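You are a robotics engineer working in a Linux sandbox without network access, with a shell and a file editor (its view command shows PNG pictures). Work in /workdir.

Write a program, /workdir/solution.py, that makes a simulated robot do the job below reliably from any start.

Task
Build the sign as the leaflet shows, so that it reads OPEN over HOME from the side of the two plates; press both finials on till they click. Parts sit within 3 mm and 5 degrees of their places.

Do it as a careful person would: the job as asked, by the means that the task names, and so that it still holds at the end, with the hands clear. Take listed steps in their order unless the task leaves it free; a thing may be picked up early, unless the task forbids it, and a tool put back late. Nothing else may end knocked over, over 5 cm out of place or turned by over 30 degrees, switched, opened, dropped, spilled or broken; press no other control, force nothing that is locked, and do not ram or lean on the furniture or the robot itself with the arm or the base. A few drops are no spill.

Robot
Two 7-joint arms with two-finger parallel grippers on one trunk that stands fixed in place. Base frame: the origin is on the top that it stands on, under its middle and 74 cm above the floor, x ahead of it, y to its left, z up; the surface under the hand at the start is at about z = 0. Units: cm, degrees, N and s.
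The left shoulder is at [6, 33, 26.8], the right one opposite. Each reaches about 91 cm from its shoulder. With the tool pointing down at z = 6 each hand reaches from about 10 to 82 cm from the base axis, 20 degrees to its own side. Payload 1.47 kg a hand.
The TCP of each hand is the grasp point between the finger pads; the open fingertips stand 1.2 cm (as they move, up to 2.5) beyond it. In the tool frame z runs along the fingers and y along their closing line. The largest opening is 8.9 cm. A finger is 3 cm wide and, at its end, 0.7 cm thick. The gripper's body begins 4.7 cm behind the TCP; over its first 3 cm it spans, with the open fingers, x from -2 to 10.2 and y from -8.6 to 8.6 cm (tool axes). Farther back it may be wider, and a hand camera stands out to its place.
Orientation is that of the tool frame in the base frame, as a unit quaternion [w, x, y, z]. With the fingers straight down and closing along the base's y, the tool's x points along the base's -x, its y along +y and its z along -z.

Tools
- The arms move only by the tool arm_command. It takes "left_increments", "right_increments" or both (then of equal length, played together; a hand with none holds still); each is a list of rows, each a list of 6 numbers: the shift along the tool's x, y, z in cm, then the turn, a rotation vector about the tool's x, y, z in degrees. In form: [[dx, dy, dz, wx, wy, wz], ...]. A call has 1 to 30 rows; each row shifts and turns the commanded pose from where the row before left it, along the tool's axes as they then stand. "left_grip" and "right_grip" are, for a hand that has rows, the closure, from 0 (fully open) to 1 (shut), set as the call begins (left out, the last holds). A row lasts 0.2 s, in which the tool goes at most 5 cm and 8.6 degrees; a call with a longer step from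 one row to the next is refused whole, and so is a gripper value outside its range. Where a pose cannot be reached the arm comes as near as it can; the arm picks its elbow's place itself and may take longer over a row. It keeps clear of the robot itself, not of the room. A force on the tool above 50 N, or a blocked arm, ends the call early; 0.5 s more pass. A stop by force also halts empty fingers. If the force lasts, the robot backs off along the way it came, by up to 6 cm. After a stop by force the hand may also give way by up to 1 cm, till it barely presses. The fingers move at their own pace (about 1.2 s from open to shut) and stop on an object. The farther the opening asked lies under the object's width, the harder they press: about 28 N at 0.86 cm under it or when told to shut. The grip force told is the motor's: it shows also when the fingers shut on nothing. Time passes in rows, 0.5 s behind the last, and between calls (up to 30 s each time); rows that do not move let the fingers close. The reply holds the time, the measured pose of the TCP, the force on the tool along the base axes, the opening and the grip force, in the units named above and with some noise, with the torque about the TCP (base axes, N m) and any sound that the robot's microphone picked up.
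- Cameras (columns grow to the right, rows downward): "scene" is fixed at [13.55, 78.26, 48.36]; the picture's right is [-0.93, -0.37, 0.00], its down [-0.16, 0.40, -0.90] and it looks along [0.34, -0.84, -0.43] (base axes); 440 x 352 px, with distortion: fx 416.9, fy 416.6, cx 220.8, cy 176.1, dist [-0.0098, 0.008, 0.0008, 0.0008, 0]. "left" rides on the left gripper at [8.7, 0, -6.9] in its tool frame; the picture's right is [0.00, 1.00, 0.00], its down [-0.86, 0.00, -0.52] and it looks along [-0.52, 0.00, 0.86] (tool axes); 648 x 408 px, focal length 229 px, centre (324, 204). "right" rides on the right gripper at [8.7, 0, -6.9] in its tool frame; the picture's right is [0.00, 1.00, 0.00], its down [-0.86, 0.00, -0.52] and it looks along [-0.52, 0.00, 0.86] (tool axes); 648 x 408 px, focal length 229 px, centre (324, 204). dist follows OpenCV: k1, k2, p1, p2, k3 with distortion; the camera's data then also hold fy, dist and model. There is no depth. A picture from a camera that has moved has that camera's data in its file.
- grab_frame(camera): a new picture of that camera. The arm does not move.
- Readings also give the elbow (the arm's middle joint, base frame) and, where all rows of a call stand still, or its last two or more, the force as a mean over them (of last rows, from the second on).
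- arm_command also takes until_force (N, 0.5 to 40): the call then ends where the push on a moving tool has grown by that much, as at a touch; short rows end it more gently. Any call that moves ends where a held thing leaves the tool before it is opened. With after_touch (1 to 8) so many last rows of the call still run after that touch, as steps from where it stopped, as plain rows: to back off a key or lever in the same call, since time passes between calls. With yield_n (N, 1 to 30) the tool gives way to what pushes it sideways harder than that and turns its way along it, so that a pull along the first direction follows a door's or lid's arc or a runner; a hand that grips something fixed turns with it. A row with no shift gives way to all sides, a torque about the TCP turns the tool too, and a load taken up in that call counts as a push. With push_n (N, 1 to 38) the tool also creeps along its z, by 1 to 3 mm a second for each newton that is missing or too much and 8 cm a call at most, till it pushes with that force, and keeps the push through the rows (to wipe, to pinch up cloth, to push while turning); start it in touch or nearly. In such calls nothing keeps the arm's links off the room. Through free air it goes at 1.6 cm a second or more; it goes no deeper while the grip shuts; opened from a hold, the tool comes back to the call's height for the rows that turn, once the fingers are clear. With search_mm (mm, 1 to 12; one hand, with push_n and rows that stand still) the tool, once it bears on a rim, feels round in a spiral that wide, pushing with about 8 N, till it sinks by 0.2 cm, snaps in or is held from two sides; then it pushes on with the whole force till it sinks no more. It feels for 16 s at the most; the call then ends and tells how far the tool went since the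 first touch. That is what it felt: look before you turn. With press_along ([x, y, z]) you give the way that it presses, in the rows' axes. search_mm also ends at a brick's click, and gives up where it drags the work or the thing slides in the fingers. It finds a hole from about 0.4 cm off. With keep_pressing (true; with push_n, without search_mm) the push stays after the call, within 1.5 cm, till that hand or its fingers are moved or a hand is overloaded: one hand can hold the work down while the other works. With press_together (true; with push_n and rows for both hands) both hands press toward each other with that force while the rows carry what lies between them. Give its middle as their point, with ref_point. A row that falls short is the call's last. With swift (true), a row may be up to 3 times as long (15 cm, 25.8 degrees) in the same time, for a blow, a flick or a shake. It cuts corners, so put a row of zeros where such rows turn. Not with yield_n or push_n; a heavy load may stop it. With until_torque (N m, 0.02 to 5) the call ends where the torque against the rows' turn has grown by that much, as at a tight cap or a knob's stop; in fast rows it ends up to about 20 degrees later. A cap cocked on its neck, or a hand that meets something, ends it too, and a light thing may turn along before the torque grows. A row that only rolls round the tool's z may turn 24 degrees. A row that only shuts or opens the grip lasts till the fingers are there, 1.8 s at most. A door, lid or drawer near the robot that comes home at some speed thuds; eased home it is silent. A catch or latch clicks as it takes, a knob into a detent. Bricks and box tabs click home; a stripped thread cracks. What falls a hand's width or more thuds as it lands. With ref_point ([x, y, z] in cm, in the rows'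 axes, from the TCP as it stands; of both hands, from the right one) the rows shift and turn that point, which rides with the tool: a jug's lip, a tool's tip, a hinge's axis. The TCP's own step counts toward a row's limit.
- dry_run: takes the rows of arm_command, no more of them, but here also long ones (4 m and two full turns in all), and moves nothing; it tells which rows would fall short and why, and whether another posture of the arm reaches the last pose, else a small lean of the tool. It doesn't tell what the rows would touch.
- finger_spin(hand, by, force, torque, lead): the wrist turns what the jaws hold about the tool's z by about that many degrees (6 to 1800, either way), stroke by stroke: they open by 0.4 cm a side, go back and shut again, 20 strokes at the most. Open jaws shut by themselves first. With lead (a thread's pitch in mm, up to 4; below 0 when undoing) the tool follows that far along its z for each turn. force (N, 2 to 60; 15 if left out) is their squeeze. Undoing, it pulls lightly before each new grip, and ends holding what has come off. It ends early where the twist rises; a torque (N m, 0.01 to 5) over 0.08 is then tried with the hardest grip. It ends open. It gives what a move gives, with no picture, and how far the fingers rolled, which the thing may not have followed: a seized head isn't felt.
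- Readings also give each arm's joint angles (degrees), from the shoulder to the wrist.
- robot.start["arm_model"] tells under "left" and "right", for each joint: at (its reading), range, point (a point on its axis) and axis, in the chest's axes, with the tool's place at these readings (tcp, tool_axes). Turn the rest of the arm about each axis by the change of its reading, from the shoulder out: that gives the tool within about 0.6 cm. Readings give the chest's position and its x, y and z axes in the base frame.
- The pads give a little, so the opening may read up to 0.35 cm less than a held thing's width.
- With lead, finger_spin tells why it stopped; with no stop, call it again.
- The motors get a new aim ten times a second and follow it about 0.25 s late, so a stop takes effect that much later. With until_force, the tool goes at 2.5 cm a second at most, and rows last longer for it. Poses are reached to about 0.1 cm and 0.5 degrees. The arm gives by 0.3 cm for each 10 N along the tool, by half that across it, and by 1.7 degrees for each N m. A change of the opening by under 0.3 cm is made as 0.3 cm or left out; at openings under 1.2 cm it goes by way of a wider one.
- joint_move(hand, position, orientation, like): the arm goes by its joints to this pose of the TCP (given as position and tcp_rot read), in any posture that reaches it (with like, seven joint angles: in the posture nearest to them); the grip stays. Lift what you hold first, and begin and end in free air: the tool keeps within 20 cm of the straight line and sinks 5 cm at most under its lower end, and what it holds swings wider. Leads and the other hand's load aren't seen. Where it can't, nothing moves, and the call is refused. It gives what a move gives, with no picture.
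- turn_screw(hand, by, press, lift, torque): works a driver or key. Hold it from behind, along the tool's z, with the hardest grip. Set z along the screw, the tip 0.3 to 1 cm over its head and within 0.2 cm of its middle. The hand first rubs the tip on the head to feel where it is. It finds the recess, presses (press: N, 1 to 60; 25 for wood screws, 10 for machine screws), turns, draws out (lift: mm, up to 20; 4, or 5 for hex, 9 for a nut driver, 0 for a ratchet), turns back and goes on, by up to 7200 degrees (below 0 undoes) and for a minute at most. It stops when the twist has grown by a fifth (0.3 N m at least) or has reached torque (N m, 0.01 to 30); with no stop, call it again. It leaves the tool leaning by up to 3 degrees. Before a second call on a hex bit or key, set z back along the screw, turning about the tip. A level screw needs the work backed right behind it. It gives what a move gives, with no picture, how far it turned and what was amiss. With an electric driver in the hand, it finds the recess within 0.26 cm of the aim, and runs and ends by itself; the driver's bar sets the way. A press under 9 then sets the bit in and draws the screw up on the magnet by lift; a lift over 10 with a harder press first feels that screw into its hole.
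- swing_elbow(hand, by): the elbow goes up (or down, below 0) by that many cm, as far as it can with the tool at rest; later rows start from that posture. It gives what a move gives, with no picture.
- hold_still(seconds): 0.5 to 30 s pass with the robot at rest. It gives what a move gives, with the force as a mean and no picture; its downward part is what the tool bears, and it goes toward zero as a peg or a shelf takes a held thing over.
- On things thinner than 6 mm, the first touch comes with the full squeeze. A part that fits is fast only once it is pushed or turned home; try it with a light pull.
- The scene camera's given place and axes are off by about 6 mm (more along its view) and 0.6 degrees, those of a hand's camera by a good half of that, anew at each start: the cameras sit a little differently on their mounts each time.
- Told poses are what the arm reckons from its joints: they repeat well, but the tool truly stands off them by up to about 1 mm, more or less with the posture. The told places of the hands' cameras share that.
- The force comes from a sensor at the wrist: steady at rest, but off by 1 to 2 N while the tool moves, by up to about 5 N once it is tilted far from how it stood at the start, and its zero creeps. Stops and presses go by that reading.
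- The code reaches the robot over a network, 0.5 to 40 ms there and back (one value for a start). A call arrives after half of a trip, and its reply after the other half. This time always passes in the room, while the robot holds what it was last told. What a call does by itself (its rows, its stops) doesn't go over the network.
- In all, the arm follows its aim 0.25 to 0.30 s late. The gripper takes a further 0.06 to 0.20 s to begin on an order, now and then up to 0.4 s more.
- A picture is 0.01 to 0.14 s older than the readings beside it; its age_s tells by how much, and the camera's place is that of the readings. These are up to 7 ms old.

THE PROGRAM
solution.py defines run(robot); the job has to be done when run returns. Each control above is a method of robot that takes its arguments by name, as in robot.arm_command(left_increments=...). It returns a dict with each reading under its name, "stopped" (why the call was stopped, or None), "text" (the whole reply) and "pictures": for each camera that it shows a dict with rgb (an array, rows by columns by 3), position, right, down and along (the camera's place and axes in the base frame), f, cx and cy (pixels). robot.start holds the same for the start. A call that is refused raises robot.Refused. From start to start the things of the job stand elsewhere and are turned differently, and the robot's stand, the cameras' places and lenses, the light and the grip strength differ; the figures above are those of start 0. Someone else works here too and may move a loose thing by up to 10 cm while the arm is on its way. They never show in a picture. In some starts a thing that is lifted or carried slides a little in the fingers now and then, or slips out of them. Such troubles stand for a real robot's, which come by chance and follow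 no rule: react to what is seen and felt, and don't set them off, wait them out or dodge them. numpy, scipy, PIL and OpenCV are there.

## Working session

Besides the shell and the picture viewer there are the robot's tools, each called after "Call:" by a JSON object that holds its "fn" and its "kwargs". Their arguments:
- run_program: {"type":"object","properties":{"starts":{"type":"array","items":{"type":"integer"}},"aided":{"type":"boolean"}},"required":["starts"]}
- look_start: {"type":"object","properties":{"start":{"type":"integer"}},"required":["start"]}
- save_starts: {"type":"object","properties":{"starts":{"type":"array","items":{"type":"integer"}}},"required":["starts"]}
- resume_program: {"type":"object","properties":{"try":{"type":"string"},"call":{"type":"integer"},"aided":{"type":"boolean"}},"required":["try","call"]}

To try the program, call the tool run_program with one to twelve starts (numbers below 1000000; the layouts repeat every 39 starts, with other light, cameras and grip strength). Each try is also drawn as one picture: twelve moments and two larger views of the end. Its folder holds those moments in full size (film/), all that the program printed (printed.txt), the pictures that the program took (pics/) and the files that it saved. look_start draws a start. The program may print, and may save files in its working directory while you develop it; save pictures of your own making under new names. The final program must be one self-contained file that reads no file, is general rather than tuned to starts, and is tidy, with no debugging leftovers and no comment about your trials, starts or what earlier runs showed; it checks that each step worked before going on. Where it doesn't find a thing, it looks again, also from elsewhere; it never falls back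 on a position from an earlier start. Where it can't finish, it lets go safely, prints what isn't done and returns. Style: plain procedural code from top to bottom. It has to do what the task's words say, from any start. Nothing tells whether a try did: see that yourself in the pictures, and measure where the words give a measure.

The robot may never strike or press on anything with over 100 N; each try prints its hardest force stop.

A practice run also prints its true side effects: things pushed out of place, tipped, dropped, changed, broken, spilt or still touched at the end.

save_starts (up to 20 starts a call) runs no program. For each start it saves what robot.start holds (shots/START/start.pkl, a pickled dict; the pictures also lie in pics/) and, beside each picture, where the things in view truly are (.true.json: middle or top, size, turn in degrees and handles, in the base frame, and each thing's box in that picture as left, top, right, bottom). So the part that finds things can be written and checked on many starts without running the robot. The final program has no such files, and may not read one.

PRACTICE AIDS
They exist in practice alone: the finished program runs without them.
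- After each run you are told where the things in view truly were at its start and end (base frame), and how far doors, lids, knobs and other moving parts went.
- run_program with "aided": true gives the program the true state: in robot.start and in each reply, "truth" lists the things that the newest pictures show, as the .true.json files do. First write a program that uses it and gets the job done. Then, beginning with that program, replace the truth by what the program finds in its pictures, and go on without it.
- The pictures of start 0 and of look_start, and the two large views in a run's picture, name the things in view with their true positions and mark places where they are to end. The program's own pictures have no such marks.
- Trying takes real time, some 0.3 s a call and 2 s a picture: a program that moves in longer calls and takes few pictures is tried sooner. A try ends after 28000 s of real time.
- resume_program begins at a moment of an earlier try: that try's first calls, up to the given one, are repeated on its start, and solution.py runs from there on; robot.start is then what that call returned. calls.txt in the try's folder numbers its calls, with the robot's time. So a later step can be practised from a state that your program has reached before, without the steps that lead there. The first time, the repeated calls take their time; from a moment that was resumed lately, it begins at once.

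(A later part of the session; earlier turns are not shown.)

```bash
cd /workdir && wc -l src/*.py && cat mk.sh mkx.sh lg.sh ev.sh && cat src/a_head.py src/b_models.py
```

```text
   75 src/a_head.py
  164 src/b_models.py
  201 src/c_vision.py
  295 src/d_find.py
  239 src/e_arm.py
  252 src/f_move.py
  186 src/g_plan.py
  252 src/h_look.py
  368 src/i_job.py
 2032 total
#!/bin/bash
# usage: mk.sh [last step] [run dir, first step [end]] ; extra overrides in dev/extra.py
cd /workdir; cat src/*.py > solution.py; [ -s dev/extra.py ] && cat dev/extra.py >> solution.py; cat dev/hooks.py >> solution.py
echo "LAST = ${1:-99}" >> solution.py
if [ -n "$2" ]; then
 if [ -n "$4" ]; then c=$(grep " END" runs/$2/log.txt | cut -d' ' -f1); f=end; else c=$(grep "=== STEP $3 " runs/$2/log.txt | head -1 | cut -d' ' -f1); f=$(printf step%02d $3); fi
 python3 -c "print('FIRST, RESUME_CALL, RESUME =',$3,',',$c,',',repr(open('runs/$2/snap/$f.pkl','rb').read()))" >> solution.py; echo "resume call $c"
fi
python3 -m py_compile solution.py
#!/bin/bash
# usage: mkx.sh run snapfile call experiment.py
cd /workdir; cat src/*.py dev/hooks.py $4 > solution.py
python3 -c "print('RESUME_CALL, RESUME =',$3,',',repr(open('runs/$1/snap/$2.pkl','rb').read()))" >> solution.py
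cat >> solution.py <<'X'
def run(robot):
    state.update(pickle.loads(RESUME)); state.update(robot=_R(robot), reading=robot.start); _n[0] = RESUME_CALL
    try: experiment()
    except Exception: print(traceback.format_exc()[-900:])
    L("END"); _snap("snap/end.pkl"); pickle.dump(_calls, open("calls.pkl", "wb"))
X
python3 -m py_compile solution.py
#!/bin/bash
sed "s/ c[0-9]* / /; s/truth.* d\[/d[/; s/the force on the tool changed by as much as was asked[^[]*/touch /; s/'press_along': [^]]*\]//; s/  */ /g; s/\[\] {}//; s/row [0-9]* ([a-z]* hand)://" /workdir/runs/$1/log.txt | grep -v "until_force': 6} stop: None" | cut -c1-${2:-200}
#!/bin/bash
# unusual events of runs
for d in "$@"; do echo "--- $d $(tail -1 runs/$d/printed.txt | cut -c1-60)"; ./lg.sh $d ${W:-170} | grep -E "LOST|SLID|vanished|still_there False|REFUSED|FAILED|sits False|search_mm|MISSING|NONE|shut_in|move_over|clear_round|thud|feel_[a-z_]* (False|None)|press|find_sign|passed its limit|blocked|LOGERR|give_up" | grep -v -E "${X:-zzzz}" | sed "s/arm_command . {'push_n': 8, 'search_mm': 3, } stop: */SEARCH /; s/ gap [0-9.]* *$//; s/{'stopped.*//" | uniq -f2; done
"""Builds the OPEN HOME sign in the order of its leaflet.

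The hand cameras find the parts by matching solid models to the edges in the
pictures. Each part is then gripped, looked at in the hand, felt into its place
and checked there. Lengths are in cm, angles in degrees, poses are 4 x 4 matrices.
"""
from functools import lru_cache

import cv2
import numpy as np
from scipy.optimize import linear_sum_assignment
from scipy.sparse.csgraph import shortest_path
from scipy.spatial.transform import Rotation

HANDS = ("left", "right")
state = {}


# ---------------------------------------------------------------- poses

def shift(x=0.0, y=0.0, z=0.0):
    T = np.eye(4)
    T[:3, 3] = x, y, z
    return T


def turn(x=0.0, y=0.0, z=0.0):
    T = np.eye(4)
    T[:3, :3] = Rotation.from_rotvec([x, y, z], degrees=True).as_matrix()
    return T


def inv(T):
    back = np.eye(4)
    back[:3, :3], back[:3, 3] = T[:3, :3].T, -T[:3, 3] @ T[:3, :3]
    return back


def apply(T, points):
    return np.asarray(points, float) @ T[:3, :3].T + T[:3, 3]


def rotvec(T):
    return Rotation.from_matrix(T[:3, :3]).as_rotvec(degrees=True)


def length(v):
    return np.sqrt(np.einsum("...i,...i", v, v))


def unit(v):
    return v / (length(v)[..., None] + 1e-12)


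def heading(v):
    return np.degrees(np.arctan2(v[1], v[0]))


def moved(T, by):
    """The pose T shifted by a vector in base axes."""
    return shift(*by) @ T


def twist(step):
    return shift(*step[:3]) @ turn(*step[3:])


def halfway(a, b):
    step = inv(a) @ b
    return a @ twist(np.r_[step[:3, 3], rotvec(step)] / 2)


DOWN = turn(y=180)
UP = np.array([0.0, 0.0, 1.0])


# ---------------------------------------------------------------- the kit
# A part's frame lies in the middle of its underside: x to the reader's right,
# y away from the reader, z up.

SIZE = {"plinth": (35.0, 11.2, 3.0), "rail": (33.6, 3.4, 2.2), "post": (1.8, 1.8, 13.0),
        "finial": (2.7, 2.7, 3.4), "day": (12.0, 1.6, 3.6), "time": (7.0, 1.6, 3.6),
        "leaflet": (42.0, 19.3, 26.5), **dict.fromkeys("HOMEPN", (4.4, 1.8, 6.9))}
COLOUR = {"plinth": "wood", "rail": "wood", "post": "blue", "finial": "blue",
          "day": "red", "time": "green", **dict.fromkeys("HOMEPN", "white")}
SYMMETRY = {"post": 4, "finial": 12, **dict.fromkeys(("H", "O", "M", "rail", "day", "time"), 2)}
LETTER_X = (-9.3, -3.1, 3.1, 9.3)
POST_X = (-15.0, 15.0)
ROW_Y, PLATE_Y = 1.6, -3.6
PLATE_X = {"day": -4.5, "time": 7.0}
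PLAY = 0.1
FOOT, GLYPH_THICKNESS = 1.6, 1.4
SHOULDER, PIN_RADIUS = 9.4, 0.45
BALL_RADIUS, COLLAR_RADIUS, COLLAR_HEIGHT, BORE_RADIUS = 1.33, 1.12, 0.86, 0.58
BALL = np.array([0.0, 0.0, 2.05])
LEAFLET_FACE, LEAFLET_LEAN = 31.0, 29.7


def arc(x, y, a, b, start=0, end=345):
    t = np.radians(np.arange(start, end + 1, 15))
    return list(zip(x + a * np.cos(t), y + b * np.sin(t)))


def oblong(x, y, width, depth):
    a, b = width / 2, depth / 2
    return [(x - a, y - b), (x + a, y - b), (x + a, y + b), (x - a, y + b)]


# Outlines run anticlockwise, holes clockwise.
GLYPHS = {
    "H": [[(-2.08, 1.6), (-1.05, 1.6), (-1.05, 4.05), (1.05, 4.05), (1.05, 1.6), (2.08, 1.6), (2.08, 6.9),
           (1.05, 6.9), (1.05, 5), (-1.05, 5), (-1.05, 6.9), (-2.08, 6.9)]],
    "O": [arc(0, 4.22, 2.16, 2.68), arc(0, 4.22, 1.1, 1.65)[::-1]],
    "M": [[(-2.08, 1.6), (-1.07, 1.6), (-1.07, 4.4), (-0.53, 3.1), (0.53, 3.1), (1.07, 4.4), (1.07, 1.6),
           (2.08, 1.6), (2.08, 6.9), (0.85, 6.9), (0, 4.55), (-0.85, 6.9), (-2.08, 6.9)]],
    "E": [[(-2.08, 1.6), (2.08, 1.6), (2.08, 2.8), (-1.04, 2.8), (-1.04, 3.85), (1.5, 3.85), (1.5, 4.9),
           (-1.04, 4.9), (-1.04, 5.92), (2.08, 5.92), (2.08, 6.9), (-2.08, 6.9)]],
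    "P": [[(-2.05, 1.6), (-1, 1.6), (-1, 3.66), *arc(0.45, 5.28, 1.62, 1.62, -90, 90), (-2.05, 6.9)],
          [(-1, 4.68), *arc(0.45, 5.28, 0.6, 0.6, -90, 90), (-1, 5.88)][::-1]],
    "N": [[(-2.08, 1.6), (-1.05, 1.6), (-1.05, 5.1), (0.83, 1.6), (2.08, 1.6), (2.08, 6.9), (1.05, 6.9),
           (1.05, 3.45), (-0.82, 6.9), (-2.08, 6.9)]],
}


def edge(a, b, normal_a, normal_b, step):
    """Samples of an edge, as rows of point, direction and the normals of its two faces."""
    a, b = np.array(a, float), np.array(b, float)
    n = max(1, int(round(length(b - a) / step)))
    points = a + np.outer((np.arange(n) + 0.5) / n, b - a)
    return np.stack(np.broadcast_arrays(points, unit(b - a), normal_a, normal_b), 1)


def prism(loop, low, high, step):
    """Edges of an outline in x and y that is drawn out along z."""
    corners = np.c_[np.array(loop, float), np.zeros(len(loop))]
    ahead = np.roll(corners, -1, 0)
    normals = np.cross(unit(ahead - corners), UP)
    rows = []
    for a, b, normal, before in zip(corners, ahead, normals, np.roll(normals, 1, 0)):
        rows.append(edge(a + low * UP, b + low * UP, normal, -UP, step))
        rows.append(edge(a + high * UP, b + high * UP, normal, UP, step))
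        if np.cross(before, normal)[2] > 0.01:
            rows.append(edge(a + low * UP, a + high * UP, normal, before, step))
    return np.concatenate(rows)


def rim(loop, z, step, facing=UP):
    """Edges round an opening in a level face."""
    return np.concatenate([edge((*a, z), (*b, z), facing, facing, step)
                           for a, b in zip(loop, loop[1:] + loop[:1])])


@lru_cache(None)
def edges_of(kind):
    width, depth, height = SIZE[kind]
    if kind in GLYPHS:
        glyph = np.concatenate([prism(loop, -GLYPH_THICKNESS / 2, GLYPH_THICKNESS / 2, 0.45)
                                for loop in GLYPHS[kind]]) @ turn(x=90)[:3, :3].T
        return np.concatenate([glyph[glyph[:, 0, 2] > FOOT + 0.05],
                               prism(oblong(0, 0, width, depth), 0, FOOT, 0.45)])
    if kind == "plinth":
        slots = [oblong(x, ROW_Y, 4.4 + PLAY, 1.8 + PLAY) for x in LETTER_X]
        slots += [oblong(x, ROW_Y, 1.8 + PLAY, 1.8 + PLAY) for x in POST_X]
        slots += [oblong(x, PLATE_Y, SIZE[k][0] + PLAY, 1.6 + PLAY) for k, x in PLATE_X.items()]
        return np.concatenate([rim(oblong(0, 0, width, depth), height, 1.0)]
                              + [rim(slot, height, 0.4) for slot in slots])
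    if kind == "rail":
        slots = [oblong(x, 0, 4.4 + PLAY, 1.8 + PLAY) for x in LETTER_X]
        slots += [arc(x, 0, 0.58, 0.58) for x in POST_X]
        return np.concatenate([prism(oblong(0, 0, width, depth), 0, height, 0.8)]
                              + [rim(slot, height, 0.4) for slot in slots])
    if kind == "leaflet":
        return rim(oblong(0, LEAFLET_FACE / 2 + 0.2, width, LEAFLET_FACE - 0.2), 0.3, 0.7) @ turn(x=90 - LEAFLET_LEAN)[:3, :3].T
    if kind == "post":
        return prism(oblong(0, 0, width, depth), 0, SHOULDER, 0.35)
    if kind == "finial":
        return np.concatenate([prism(arc(0, 0, COLLAR_RADIUS, COLLAR_RADIUS), 0, COLLAR_HEIGHT, 0.3),
                               rim(arc(0, 0, BORE_RADIUS, BORE_RADIUS)[::2], 0, 1.0, -UP)])
    return prism(oblong(0, 0, width, depth), 0, height, 0.4)


@lru_cache(None)
def glyph_mask(kind):
    """The letter's face in 0.5 mm cells, a little shrunk."""
    mask = np.zeros((160, 120), np.uint8)
    cv2.fillPoly(mask, [np.int32(np.round(np.array(loop) * 20 + (60, 10))) for loop in GLYPHS[kind]], 1)
    return cv2.erode(mask, np.ones((3, 3), np.uint8)) > 0


def inside(kind, p):
    """Which points lie within the part, for parts that can hide their own edges."""
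    x, y, z = p[..., 0], p[..., 1], p[..., 2]
    if kind in GLYPHS:
        face = glyph_mask(kind)[np.clip(z * 20 + 10.5, 0, 159).astype(int),
                                np.clip(x * 20 + 60.5, 0, 119).astype(int)]
        return ((face & (abs(y) < GLYPH_THICKNESS / 2 - 0.03))
                | ((abs(x) < 2.17) & (abs(y) < 0.87) & (z > 0.03) & (z < FOOT - 0.03)))
    if kind == "finial":
        return ((length(p - BALL) < BALL_RADIUS - 0.03)
                | ((np.hypot(x, y) < COLLAR_RADIUS - 0.04) & (z > 0.03) & (z < COLLAR_HEIGHT - 0.03)))
    return (abs(x) < 0.87) & (abs(y) < 0.87) & (z > 0.03) & (z < SHOULDER - 0.03)


def ball_outline(centre, radius, eye, count):
    sight = unit(eye - centre)
    side = unit(np.cross(sight, (0.13, 0.29, 0.95)))
    t = np.linspace(0, 2 * np.pi, count, endpoint=False)[:, None]
    out = np.cos(t) * side + np.sin(t) * np.cross(sight, side)
    lean = radius / length(eye - centre)
    return centre + radius * (out * np.sqrt(max(0, 1 - lean ** 2)) + lean * sight), np.cross(sight, out)


def shaft_outline(radius, low, high, eye, count):
    side = unit(np.cross(eye, UP)) * radius
    axis = np.outer(np.linspace(low, high, count), UP)
    return np.concatenate([axis + side, axis - side]), np.tile(UP, (2 * count, 1))


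def outline(kind, eye):
    """Points and directions of the edges that are seen from eye, in the part's frame."""
    rows = edges_of(kind)
    facing = np.einsum("nij,nj->ni", rows[:, 2:], unit(eye - rows[:, 0]))
    rounded = abs((rows[:, 2] * rows[:, 3]).sum(1) - 0.95) < 0.045
    rows = rows[np.where(rounded, facing.prod(1) < 0, facing.max(1) > 0.1)]
    pieces = [(rows[:, 0], rows[:, 1])]
    if kind == "finial":
        pieces += [ball_outline(BALL, BALL_RADIUS, eye, 36)]
    if kind == "post":
        tip = SIZE["post"][2] - PIN_RADIUS
        points, directions = ball_outline(tip * UP, PIN_RADIUS, eye, 12)
        pieces += [shaft_outline(PIN_RADIUS, SHOULDER + 0.2, tip, eye, 10),
                   (points[points[:, 2] > tip], directions[points[:, 2] > tip])]
    points, directions = (np.concatenate(column) for column in zip(*pieces))
    if kind in GLYPHS or kind in ("finial", "post"):
        rays = points[:, None] + unit(eye - points)[:, None] * 0.15 * 1.3 ** np.arange(14)[:, None]
        seen = ~inside(kind, rays).any(1)
        points, directions = points[seen], directions[seen]
    return points, directions
```

```bash
cd /workdir && cat src/c_vision.py
```

```text
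# ---------------------------------------------------------------- pictures

MOUNT = shift(8.663, 0, -6.855) @ turn(y=-31.13) @ turn(z=90)


def camera_of(view):
    return view["told"] @ state["camera_error"][view["hand"]]


def project(view, points):
    """Pixel places and depths of points."""
    camera = camera_of(view)
    p = (points - camera[:3, 3]) @ camera[:3, :3]
    return p[..., :2] / np.maximum(p[..., 2:], 0.1) * view["f"] + view["centre"], p[..., 2]


def sample(image, pixels, mode=cv2.INTER_LINEAR):
    flat = pixels.reshape(-1, 2)
    padded = np.zeros((len(flat) // 256 + 1, 256, 2), np.float32)
    padded.reshape(-1, 2)[:len(flat)] = flat
    values = cv2.remap(image, padded, None, mode).reshape(-1, *image.shape[2:])
    return values[:len(flat)].reshape(pixels.shape[:-1] + image.shape[2:])


def make_view(hand, picture, gap):
    """A picture with its camera, its edge maps and a mask of what the gripper leaves free."""
    told = np.eye(4)
    told[:3, :3] = Rotation.from_matrix(np.c_[picture["right"], picture["down"], picture["along"]]).as_matrix()
    told[:3, 3] = picture["position"]
    view = {"hand": hand, "told": told, "tool": told @ inv(MOUNT), "gap": gap, "f": picture["f"],
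            "centre": np.array([picture["cx"], picture["cy"]]) - 0.5, "rgb": picture["rgb"], "colours": {}}
    view["smooth"] = cv2.GaussianBlur(np.float32(picture["rgb"]), (0, 0), 0.7)
    view["linear"] = cv2.GaussianBlur(np.float32(picture["rgb"] / 128) ** 2.2, (0, 0), 0.7)
    mask_gripper(view)
    return view


def mask_gripper(view):
    view["free"] = free_mask(view)
    view["fine"] = grain_map(view["smooth"]) * view["free"][..., None]
    view["coarse"] = cv2.GaussianBlur(view["fine"], (0, 0), 1.5)


def grain_map(image):
    """Per pixel a vector as long as the edge there is clear, at twice the angle of its gradient."""
    light = cv2.blur(image.mean(2), (5, 5))[..., None] + 25
    gx, gy = (cv2.Sobel(image, -1, *order, scale=1 / 8) / light for order in ((1, 0), (0, 1)))
    double = np.dstack([(gx * gx - gy * gy).sum(2), (2 * gx * gy).sum(2)])
    power = length(double)[..., None]
    return double / (power + max(0.03 ** 2, 4 * np.median(power[::3, ::3])))


def grain_across(along):
    """The grain that edges with these directions in the picture have."""
    dx, dy = along[..., 0], along[..., 1]
    return np.stack([dy * dy - dx * dx, -2 * dx * dy], -1)


def free_mask(view):
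    mask = np.ones(view["rgb"].shape[:2], np.uint8)
    for points in gripper_hulls(view["gap"]):
        pixels, _ = project(view, apply(view["tool"], points))
        cv2.fillConvexPoly(mask, cv2.convexHull(np.int32(np.round(pixels))), 0)
    mask[[0, -1]] = mask[:, [0, -1]] = 0
    return cv2.erode(mask, np.ones((7, 7), np.uint8))


def in_sight(view, pixels, depth):
    return (sample(view["free"], pixels, cv2.INTER_NEAREST) > 0) & (depth > 3)


# ---------------------------------------------------------------- the gripper's shape

# Straight edges of an open finger's outline, in tool axes.
FINGER_EDGES = np.array([[(1.52, 5.13, 1.03), (1.52, 4.64, 1.03)], [(1.52, 5.2, 0.85), (1.51, 5.22, -0.49)],
                         [(0.72, 5.9, -0.12), (0.71, 5.92, -2.36)], [(1.12, 4.43, 1.01), (-1.03, 4.45, 1.05)],
                         [(-1.4, 4.43, 0.78), (-1.43, 4.44, -2.41)], [(0.61, 6.7, -3.46), (0.6, 7.44, -4.18)]])


def fingertip(gap):
    """How far the fingertips stand beyond the TCP at this opening."""
    return np.interp(gap, (0, 1.8, 3.6, 5.3, 7, 8.9), (2.45, 2.5, 2.43, 2.23, 1.85, 1.22))


def corners(xs, ys, zs):
    return np.array([(x, y, z) for x in xs for y in ys for z in zs], float)


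def gripper_hulls(gap):
    """Convex pieces of the fingers, their links and the body, in tool axes."""
    g, tip = gap / 2, fingertip(gap)
    hulls = [np.r_[corners((-2.2, 2.2), (-5.2, 5.2), (-4.7,)), corners((-3, 3), (-5.3, 5.3), (-9,))]]
    for side in (1, -1):
        pad = np.r_[corners((-1.55, 1.55), (g, g + 0.7), (tip,)),
                    corners((-1.55, 1.55), (g, g + 1.4), (tip - 1, tip - 4))]
        link = np.r_[corners((-1.5, 1.5), (g + 0.3, g + 1.5), (tip - 3.7, tip - 5.3)),
                     corners((-1.5, 1.5), (1.2,), (-4.7,))]
        knuckle = np.r_[corners((-0.7, 0.7), (g + 1.4,), (tip - 4, tip - 5.5)),
                        corners((-0.7, 0.7), (g + 4.95,), (tip - 6.6, tip - 7.4)),
                        corners((-0.7, 0.7), (4.5,), (-7.5,))]
        hulls += [piece * (1, side, 1) for piece in (pad, link, knuckle)]
    return hulls


# ---------------------------------------------------------------- fitting models to edges

def find_edges(view, points, directions, reach, masked=True):
    """For model edge points: the distance to the picture's edge, how that changes as the
    point moves, and a weight. Points that aren't in sight are left out."""
    pixels, depth = project(view, points)
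    along = project(view, points + 0.02 * directions)[0] - pixels
    seen = length(along) * depth > 0.004 * view["f"]
    if masked:
        seen &= in_sight(view, pixels, depth)
    points, pixels, along = points[seen], pixels[seen], unit(along[seen])
    if not len(points):
        return points, np.zeros(0), points, np.zeros(0)
    normal = along[:, ::-1] * (1, -1)
    offsets = np.arange(-reach - 1, reach + 1.01, 0.5)
    line = pixels[:, None] + offsets[:, None] * normal[:, None]
    profile = sum(sample(view["linear"], line + k * along[:, None]) for k in (-1, 0, 1)) / 3
    slope = length(profile[:, 2:] - profile[:, :-2]) / (profile.mean((1, 2))[:, None] + 0.1)
    middle, before, after, offsets = slope[:, 1:-1], slope[:, :-2], slope[:, 2:], offsets[2:-2]
    strength = middle / (middle + 0.08) * ((middle >= before) & (middle > after))
    best = np.arange(len(points)), (strength * np.exp(-(offsets / reach) ** 2)).argmax(1)
    bend = np.minimum(before[best] - 2 * middle[best] + after[best], -1e-9)
    distance = offsets[best[1]] + np.clip(0.25 * (before[best] - after[best]) / bend, -0.25, 0.25)
    rate = np.stack([((project(view, points + 0.01 * axis)[0] - pixels) * normal).sum(1) * 100
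                     for axis in np.eye(3)], 1)
    return points, distance, rate, strength[best] ** 2


def hidden(points, eye, obstacles):
    covered = np.zeros(len(points), bool)
    for pose, half, radius in obstacles:
        start = apply(inv(pose), eye)
        sides = np.array([-1, 1])[:, None, None] * (half + radius + 0.1)
        shares = (sides - start) / (apply(inv(pose), points) - start + 1e-9)
        enters, leaves = shares.min(0).max(1), shares.max(0).min(1)
        covered |= (enters < np.minimum(leaves, 1)) & (leaves > 0)
    return covered


def seen_outline(view, kind, pose, cover=()):
    """A part's outline in base axes, without what the obstacles in cover hide."""
    eye = camera_of(view)[:3, 3]
    points, directions = outline(kind, apply(inv(pose), eye))
    points = apply(pose, points)
    seen = ~hidden(points, eye, cover)
    return points[seen], directions[seen] @ pose[:3, :3].T


def model_edges(view, kind, pose, reach, cover=()):
    return find_edges(view, *seen_outline(view, kind, pose, cover), reach)


def finger_outline():
    return np.concatenate([edge(a * (1, side, 1), b * (1, side, 1), UP, UP, 0.25)
                           for a, b in FINGER_EDGES for side in (1, -1)])


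def finger_edges(view, reach):
    rows = finger_outline()
    return find_edges(view, apply(view["tool"], rows[:, 0]), rows[:, 1] @ view["tool"][:3, :3].T, reach, False)


def rates_for(frame, points, rate):
    """How the pixel distances change with a shift and a turn about the frame's own axes."""
    rate = rate @ frame[:3, :3]
    return np.c_[rate, np.radians(np.cross(apply(inv(frame), points), rate))]


def solve(rates, distance, weight, reach, spread, so_far):
    """One robust least-squares step; spread tells how far each unknown may go from its start."""
    prior = 1 / np.maximum(spread, 1e-4) ** 2
    step = np.zeros(len(prior))
    for scale in (reach / 2, reach / 4):
        w = weight / (1 + ((distance - rates @ step) / max(scale, 0.5)) ** 2)
        step = np.linalg.solve(rates.T * w @ rates + np.diag(prior), rates.T @ (w * distance) - prior * so_far)
    return step


def fit_together(models, views, spread, frame, reaches):
    """The motion that lays models (kind, pose, cover) on the edges of the views. It shifts and
    turns about the axes of frame by about as much as spread says."""
    total = np.zeros(6)
    for reach in reaches:
        motion = frame @ twist(total) @ inv(frame)
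        found = [model_edges(view, kind, motion @ pose, reach, cover) for view in views for kind, pose, cover in models]
        points, distance, rate, weight = (np.concatenate(column) for column in zip(*found))
        total += solve(rates_for(moved(frame, frame[:3, :3] @ total[:3]), points, rate),
                       distance, weight, reach, spread, total)
    return frame @ twist(total) @ inv(frame)


def refine(kind, pose, views, spread, frame=None, reaches=(4, 3, 2, 2, 1.5), cover=()):
    """Moves one model onto the edges of the views; without a frame, about level axes."""
    frame = shift(*pose[:3, 3]) if frame is None else frame
    return fit_together([(kind, pose, cover)], views, spread, frame, reaches) @ pose
```

```bash
cd /workdir && cat src/d_find.py
```

```text
# ---------------------------------------------------------------- finding parts

CELL = 0.5
GROUND = np.stack(np.meshgrid(np.arange(-12, 80, CELL), np.arange(-100, 75, CELL), indexing="ij"), -1)
LEAST_MATCH = {"white": 0.33, "wood": 0.45, "red": 0.42, "green": 0.42, "blue": 0.42}
ON_TABLE = np.array([1.5, 1.5, 0, 0, 0, 6])
ANYHOW = np.array([0.6, 0.6, 0.6, 10.0, 10.0, 6.0])
AS_LAID, FALLEN, PROPPED = range(3)


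def known():
    return [part for part in state["parts"] if part["pose"] is not None]


def colour_map(view, colour):
    """How much each pixel looks like a part of this colour. White parts show by their edges."""
    if colour not in view["colours"]:
        view["colours"][colour] = likeness(view, colour)
    return view["colours"][colour]


def likeness(view, colour):
    tone = np.log(view["smooth"] + 4)
    red, green, blue = (tone - np.median(tone[::4, ::4], (0, 1))).transpose(2, 0, 1)
    redness, blueness = red - green, blue - green
    purple = redness + 0.5 * blueness
    if colour == "white":
        neutral = np.clip((0.25 - np.hypot(purple * 2, blueness)) * 12, 0, 1)
        return cv2.GaussianBlur(length(view["fine"]) * cv2.erode(neutral, np.ones((3, 3))), (0, 0), 2) * 2
    margin = {"red": purple - 0.2, "green": -purple - 0.17,
              "blue": np.minimum(blueness - 0.15 * green - 0.25, 0.2 - abs(purple)),
              "wood": np.minimum(-blueness - 0.16, 0.2 - abs(purple))}[colour]
    return np.clip(0.5 + margin * 10, 0, 1)


def behind_leaflet(view, points):
    if state["leaflet"] is None:
        return np.zeros(points.shape[:-1], bool)
    face = inv(state["leaflet"] @ turn(x=-LEAFLET_LEAN))
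    eye, points = apply(face, view["told"][:3, 3]), apply(face, points)
    crossing = eye + (points - eye) * (eye[1] / (eye[1] - np.maximum(points[..., 1:2], 0.1)))
    return (points[..., 1] > 0) & (abs(crossing[..., 0]) < 21.5) & (crossing[..., 2] < LEAFLET_FACE + 1)


def unexplained(view):
    """A copy of a view without the leaflet's print and the edges of the parts whose places are known."""
    camera, (rows, columns) = camera_of(view), view["free"].shape
    pixels = np.stack(np.meshgrid(np.arange(1.5, columns, 4), np.arange(1.5, rows, 4)), -1)
    rays = np.dstack([(pixels - view["centre"]) / view["f"], np.ones(pixels.shape[:2])]) @ camera[:3, :3].T
    ends = camera[:3, 3] + rays * camera[2, 3] / np.maximum(-rays[..., 2:], 0.05)
    keep = cv2.erode(cv2.resize(np.uint8(~behind_leaflet(view, ends)), (columns, rows)), np.ones((5, 5)))
    for part in known():
        points, directions = seen_outline(view, part["kind"], part["pose"])
        strokes, depth = project(view, points[:, None] + directions[:, None] * [[-0.3], [0.3]])
        cv2.polylines(keep, list(np.int32(np.round(strokes[depth.min(1) > 3]))), False, 0, 4)
    fine = view["fine"] * keep[..., None]
    return {**view, "fine": fine, "coarse": cv2.GaussianBlur(fine, (0, 0), 1.5), "colours": {}}


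def votes(views, colour, height):
    """A plan of the table that tells where the views agree on a colour at this height."""
    cells = np.dstack([GROUND, np.full(GROUND.shape[:2], height)])
    total, weights = 0.0, 0.2 / 40 ** 2
    for view in views:
        pixels, depth = project(view, cells)
        weight = (in_sight(view, pixels, depth) & ~behind_leaflet(view, cells)) / length(cells - view["told"][:3, 3]) ** 2
        total, weights = total + weight * sample(colour_map(view, colour), pixels), weights + weight
    return np.float32(total / weights)


def resting(kind, rotation):
    """The pose of a part that lies like this with its middle over the origin."""
    low = apply(rotation, edges_of(kind)[:, 0] if kind in GLYPHS else part_points(kind))[:, 2].min()
    if kind == "finial":
        low = min(apply(rotation, BALL)[2] - BALL_RADIUS, 0 if rotation[2, 2] > 0.9 else np.inf)
    return shift(*-apply(rotation, UP * SIZE[kind][2] / 2)[:2], -low) @ rotation


def rests_of(kind, manner=FALLEN):
    """The ways in which a part can lie: as the kit is laid out, on any face, or else on the plinth
    or propped up by something."""
    if kind in ("post", "finial"):
        faces = [turn(y=90 if kind == "post" else 85), np.eye(4)]
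        slants = [turn(y=angle) for angle in (45, 60, 75, 105, 120, 135) if kind == "post"]
    else:
        flat = 91.7 if kind in GLYPHS else 90
        faces = [np.eye(4), turn(x=flat), turn(x=-flat), turn(y=90), turn(y=-90), turn(x=180)][:3 if kind == "rail" else 6]
        slants = [rotation for angle in range(0, 360, 18) if angle % 90
                  for rotation in (turn(x=angle), turn(y=angle), turn(y=angle) @ turn(x=90))]
    rests = [resting(kind, rotation) for rotation in faces]
    if manner == PROPPED:
        return [shift(z=SIZE["plinth"][2]) @ rest for rest in rests] + [resting(kind, rotation) for rotation in slants]
    return rests if manner == FALLEN else rests[:1]


def likely_spots(plan, kind, rest, count):
    """Places and headings at which the part's footprint stands out in a plan of votes."""
    extent = np.ptp(apply(rest, part_points(kind)), axis=0)[:2]
    half = int(length(extent) / 2 / CELL) + 6
    x, y = np.mgrid[-half:half + 1, -half:half + 1] * CELL
    yaws = np.arange(0, 180, 3 if extent.max() > 20 else 10)
    fits = []
    for c, s in zip(np.cos(np.radians(yaws)), np.sin(np.radians(yaws))):
        beyond = np.maximum(abs(c * x + s * y) - extent[0] / 2, abs(c * y - s * x) - extent[1] / 2)
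        core, ring = beyond < 0.1, (beyond > 1) & (beyond < 2.5)
        fits.append(cv2.filter2D(plan, -1, core / core.sum() - 0.8 * ring / ring.sum()))
    best, which, spots = np.max(fits, 0), np.argmax(fits, 0), []
    while len(spots) < count and best.max() > 0.12:
        i = np.unravel_index(best.argmax(), best.shape)
        spots.append(shift(*GROUND[i]) @ turn(z=yaws[which[i]]))
        best[length(GROUND - GROUND[i]) < max(2.6, extent.max() / 3)] = 0
    return spots


def nearest_views(views, point, count):
    """The closest views that show a point."""
    showing = [view for view in views
               if in_sight(view, *project(view, point[None]))[0] and not behind_leaflet(view, point) and distances(
                   np.linspace(view["told"][:3, 3], point, 20), robot_obstacles()).min() > 0]
    return sorted(showing, key=lambda view: length(view["told"][:3, 3] - point))[:count]


def agreement(view, kind, pose, layer, slides=np.zeros((1, 2)), cover=(), axes=np.eye(3)[:2], crosswise=False):
    """How many pixels of the model's outline lie on edges that run the same way, for each slide of
    the model along the axes; and how many are in sight. crosswise counts only level edges."""
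    points, directions = seen_outline(view, kind, pose, cover)
    pixels, depth = project(view, points)
    along = project(view, points + 0.4 * directions)[0] - pixels
    weight = length(along) * in_sight(view, pixels, depth) * (unit(along)[:, 0] ** 2 if crosswise else 1)
    rates = np.stack([project(view, points + axis)[0] - project(view, points - axis)[0]
                      for axis in axes / 2]).reshape(len(axes), -1)
    grain = sample(view[layer], pixels + (slides @ rates).reshape(len(slides), -1, 2))
    wanted = grain_across(unit(along)) * weight[:, None]
    return grain.reshape(len(slides), -1) @ wanted.ravel(), weight.sum()


def match(kind, pose, views, cover=()):
    """The evidence for a part at this pose, and the share of its outline that is borne out."""
    found, sought = np.sum([np.hstack(agreement(view, kind, pose, "fine", cover=cover)) for view in views], 0)
    return found - 0.3 * sought, found / (sought + 20)


def search(kind, spot, rest, views, span, step, spread=ON_TABLE):
    """The best poses of a part near a spot, one each way round, after a coarse search."""
    steps = np.arange(-span, span + 0.1, step)
    slides = np.stack(np.meshgrid(steps, steps), -1).reshape(-1, 2)
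    size = np.ptp(apply(rest, part_points(kind))[:, :2], axis=0).max()
    yaws = np.arange(0, 180, 12) if size < 8 else np.arange(-3, 4) * 55 / size
    one_sided = SYMMETRY.get(kind) != 2 or rest[2, 2] < 0.9
    if one_sided:
        yaws = np.r_[yaws, yaws + 180]
    tried = []
    for yaw in yaws:
        pose = spot @ turn(z=yaw) @ rest
        found, sought = map(sum, zip(*(agreement(view, kind, pose, "coarse", slides) for view in views)))
        tried.append((found.max() - 0.15 * sought, yaw, moved(pose, (*slides[found.argmax()], 0))))
    tried.sort(key=lambda entry: -entry[0])
    rivals = [entry for entry in tried if one_sided and abs((entry[1] - tried[0][1]) % 360 - 180) < 60]
    poses = [refine(kind, entry[2], views, spread, middle_of(kind, entry[2])) for entry in tried[:1] + rivals[:1]]
    return sorted(({"kind": kind, "pose": pose, "match": match(kind, pose, views)} for pose in poses),
                  key=lambda find: -find["match"][0])


def middle_of(kind, pose):
    return shift(*apply(pose, (0, 0, SIZE[kind][2] / 2)))


def camera_shift(views):
    """The shift of a camera on its mount that best lays the open fingers' outline on its pictures."""
    grain = cv2.GaussianBlur(grain_map(np.mean([view["smooth"] for view in views], 0)), (0, 0), 1.5)
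    shifts = np.mgrid[-0.9:0.91:0.1, -0.9:0.91:0.1, -1.6:1.61:0.2].reshape(3, -1).T
    rows = finger_outline()
    ends = [apply(inv(MOUNT), rows[:, 0] + k * rows[:, 1]) - shifts[:, None] for k in (0, 0.1)]
    pixels, ahead = (p[..., :2] / p[..., 2:] * views[0]["f"] + views[0]["centre"] for p in ends)
    return shifts[(sample(grain, pixels) * grain_across(unit(ahead - pixels))).sum((1, 2)).argmax()]


def calibrate(views):
    """Fits the cameras' places on their mounts to the open fingers and to the plinth."""
    spread, total = np.r_[np.tile((0.3, 0.3, 0.6, 0.4, 0.4, 0.4), 2), ON_TABLE], np.zeros(18)
    for i, hand in enumerate(HANDS):
        total[6 * i:6 * i + 3] = camera_shift([view for view in views if view["hand"] == hand])
        state["camera_error"][hand] = twist(total[6 * i:6 * i + 6])
    plinth = state["parts"][0]
    find_sign(nearest_views(views, plinth["pose"][:3, 3] + 3 * UP, 6))
    for reach in np.repeat((8, 5, 3, 2, 1.5), 3):
        state["camera_error"] = {"left": twist(total[:6]), "right": twist(total[6:12])}
        rows, frame = [], shift(*plinth["pose"][:3, 3])
        for view in views:
            found = finger_edges(view, min(reach, 3)), model_edges(view, "plinth", plinth["pose"], reach)
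            for on_plinth, (points, distance, rate, weight) in enumerate(found):
                rates = np.zeros((len(points), 3, 6))
                rates[:, HANDS.index(view["hand"])] = -rates_for(camera_of(view), points, rate)
                rates[:, 2] = on_plinth * rates_for(frame, points, rate)
                rows.append((rates.reshape(-1, 18), distance, weight))
        total[12:] = 0
        total += solve(*(np.concatenate(column) for column in zip(*rows)), reach, spread, total)
        plinth["pose"] = frame @ twist(total[12:]) @ inv(frame) @ plinth["pose"]
    for view in views:
        mask_gripper(view)
    leaflet, share = find_leaflet(views, plinth["pose"])
    if share > LEAST_MATCH["white"]:
        state["leaflet"] = leaflet


def find_leaflet(views, plinth):
    """The leaflet stands somewhere behind the plinth and faces the robot."""
    steps = np.arange(-1.6, 1.7, 0.4)
    slides, tried = np.stack(np.meshgrid(steps, steps), -1).reshape(-1, 2), []
    views = nearest_views(views, plinth[:3, 3] + (16, 0, 3), 5)
    for x in np.arange(10, 35, 3.5):
        for y in np.arange(-14, 15, 3.5):
            for yaw in np.arange(-96, -83, 2):
                pose = shift(*plinth[:2, 3] + (x, y)) @ turn(z=yaw)
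                found = sum(agreement(view, "leaflet", pose, "coarse", slides)[0] for view in views)
                tried.append((np.max(found), moved(pose, (*slides[np.argmax(found)], 0))))
    pose = refine("leaflet", max(tried, key=lambda entry: entry[0])[1], views, ON_TABLE, reaches=(8, 6, 4, 3, 2))
    return pose, match("leaflet", pose, views)[1]


def tint(kind, pose, views):
    """How much of the part's colour the views show along its middle."""
    if COLOUR[kind] == "white":
        return 1.0
    width, _, height = SIZE[kind]
    share = np.linspace(-1, 1, 9)[:, None]
    points = apply(pose, {"post": 4.7 * UP + share * 4 * UP, "finial": BALL + share * 0.8 * UP}.get(
        kind, 0.9 * height * UP + share * (0.45 * width, 0, 0)))
    shown = np.concatenate([sample(colour_map(view, COLOUR[kind]), pixels)[in_sight(view, pixels, depth)]
                            for view in views for pixels, depth in [project(view, points)]])
    return shown.sum() / (len(shown) + 1)


def fits_near(kinds, spot, rest, views, spread):
    """The best fits of each of these like-sized kinds near a spot."""
    views = nearest_views(views, middle_of(kinds[0], spot @ rest)[:3, 3], 5)
    if not views:
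        return []
    first = search(kinds[0], spot, rest, views[:4], 3.0, 0.5)[0]
    if first["match"][1] < 0.6 * LEAST_MATCH[COLOUR[kinds[0]]]:
        return []
    finds = [find for kind in kinds for find in search(kind, first["pose"] @ inv(rest), rest, views, 1.8, 0.36, spread)]
    return [find for find in finds if find["match"][1] > LEAST_MATCH[COLOUR[find["kind"]]]
            and tint(find["kind"], find["pose"], views) > 0.4]


def overlap(a, b):
    points = apply(a["pose"], part_points(a["kind"]))
    return distances(points, part_obstacles(b["kind"], b["pose"])).min() < -0.4


def locate(parts, views, manner):
    """Looks for parts that are alike in colour and size, and sets their poses."""
    kinds = sorted({part["kind"] for part in parts})
    white, views = kinds[0] in GLYPHS, [unexplained(view) for view in views]
    taken = robot_obstacles() + room_obstacles()[:2] + cover_for(None)
    plans, kept = {}, []
    for rest in rests_of(kinds[0], manner):
        level = 3 * (apply(rest, part_points(kinds[0]))[:, 2].min() > 2)
        if level not in plans:
            plan = plans[level] = votes(views, COLOUR[kinds[0]], level + (1.8 if white else 1.3))
            plan[distances(np.dstack([GROUND, np.full(plan.shape, level + 1.3)]), taken) < (1.2 if white else 0.2)] = 0
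            plan[(GROUND[..., 0] < -3) | (abs(GROUND[..., 1] - state["leaflet"][1, 3] - 2) > 50)] = 0
        for spot in likely_spots(plans[level], kinds[0], rest, len(parts) + ((22, 4, 1) if white else (2, 2, 1))[manner]):
            sure = [finds[0] for finds in kept if finds[0]["match"][1] > 0.48]
            if white and manner == AS_LAID and (len(sure) >= len(parts) or any(
                    length(spot[:3, 3] - find["pose"][:3, 3]) < 3.2 for find in sure)):
                continue
            finds = [find for find in fits_near(kinds, spot, rest, views, ANYHOW if manner == PROPPED else ON_TABLE)
                     if not any(overlap(find, part) for part in known())]
            if finds:
                kept = best_apart(kept + [sorted(finds, key=lambda find: -find["match"][0])])
    assign(parts, kept[:len(parts)])


def best_apart(spots):
    """Of lists of rival fits, the best ones that don't overlap, best first."""
    kept = []
    for finds in sorted(spots, key=lambda finds: -finds[0]["match"][1]):
        if not any(overlap(finds[0], rival[0]) for rival in kept):
            kept.append(finds)
    return kept


def assign(parts, spots):
    """Shares out spots among parts so that the evidence is greatest. Notes for each how much better
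    than the least it matches, and by how much it leads its rivals."""
    best = [[next((find for find in finds if find["kind"] == part["kind"]), None) for finds in spots] for part in parts]
    evidence = np.array([[find["match"][0] if find else -1e6 for find in row] for row in best])
    for i, j in zip(*linear_sum_assignment(-evidence.reshape(len(parts), -1))):
        if best[i][j]:
            rivals = [find["match"][0] for find in spots[j] if find is not best[i][j]]
            parts[i].update(pose=best[i][j]["pose"], lead=evidence[i, j] - max(rivals, default=-999),
                            excess=best[i][j]["match"][1] - LEAST_MATCH[COLOUR[parts[i]["kind"]]])
```

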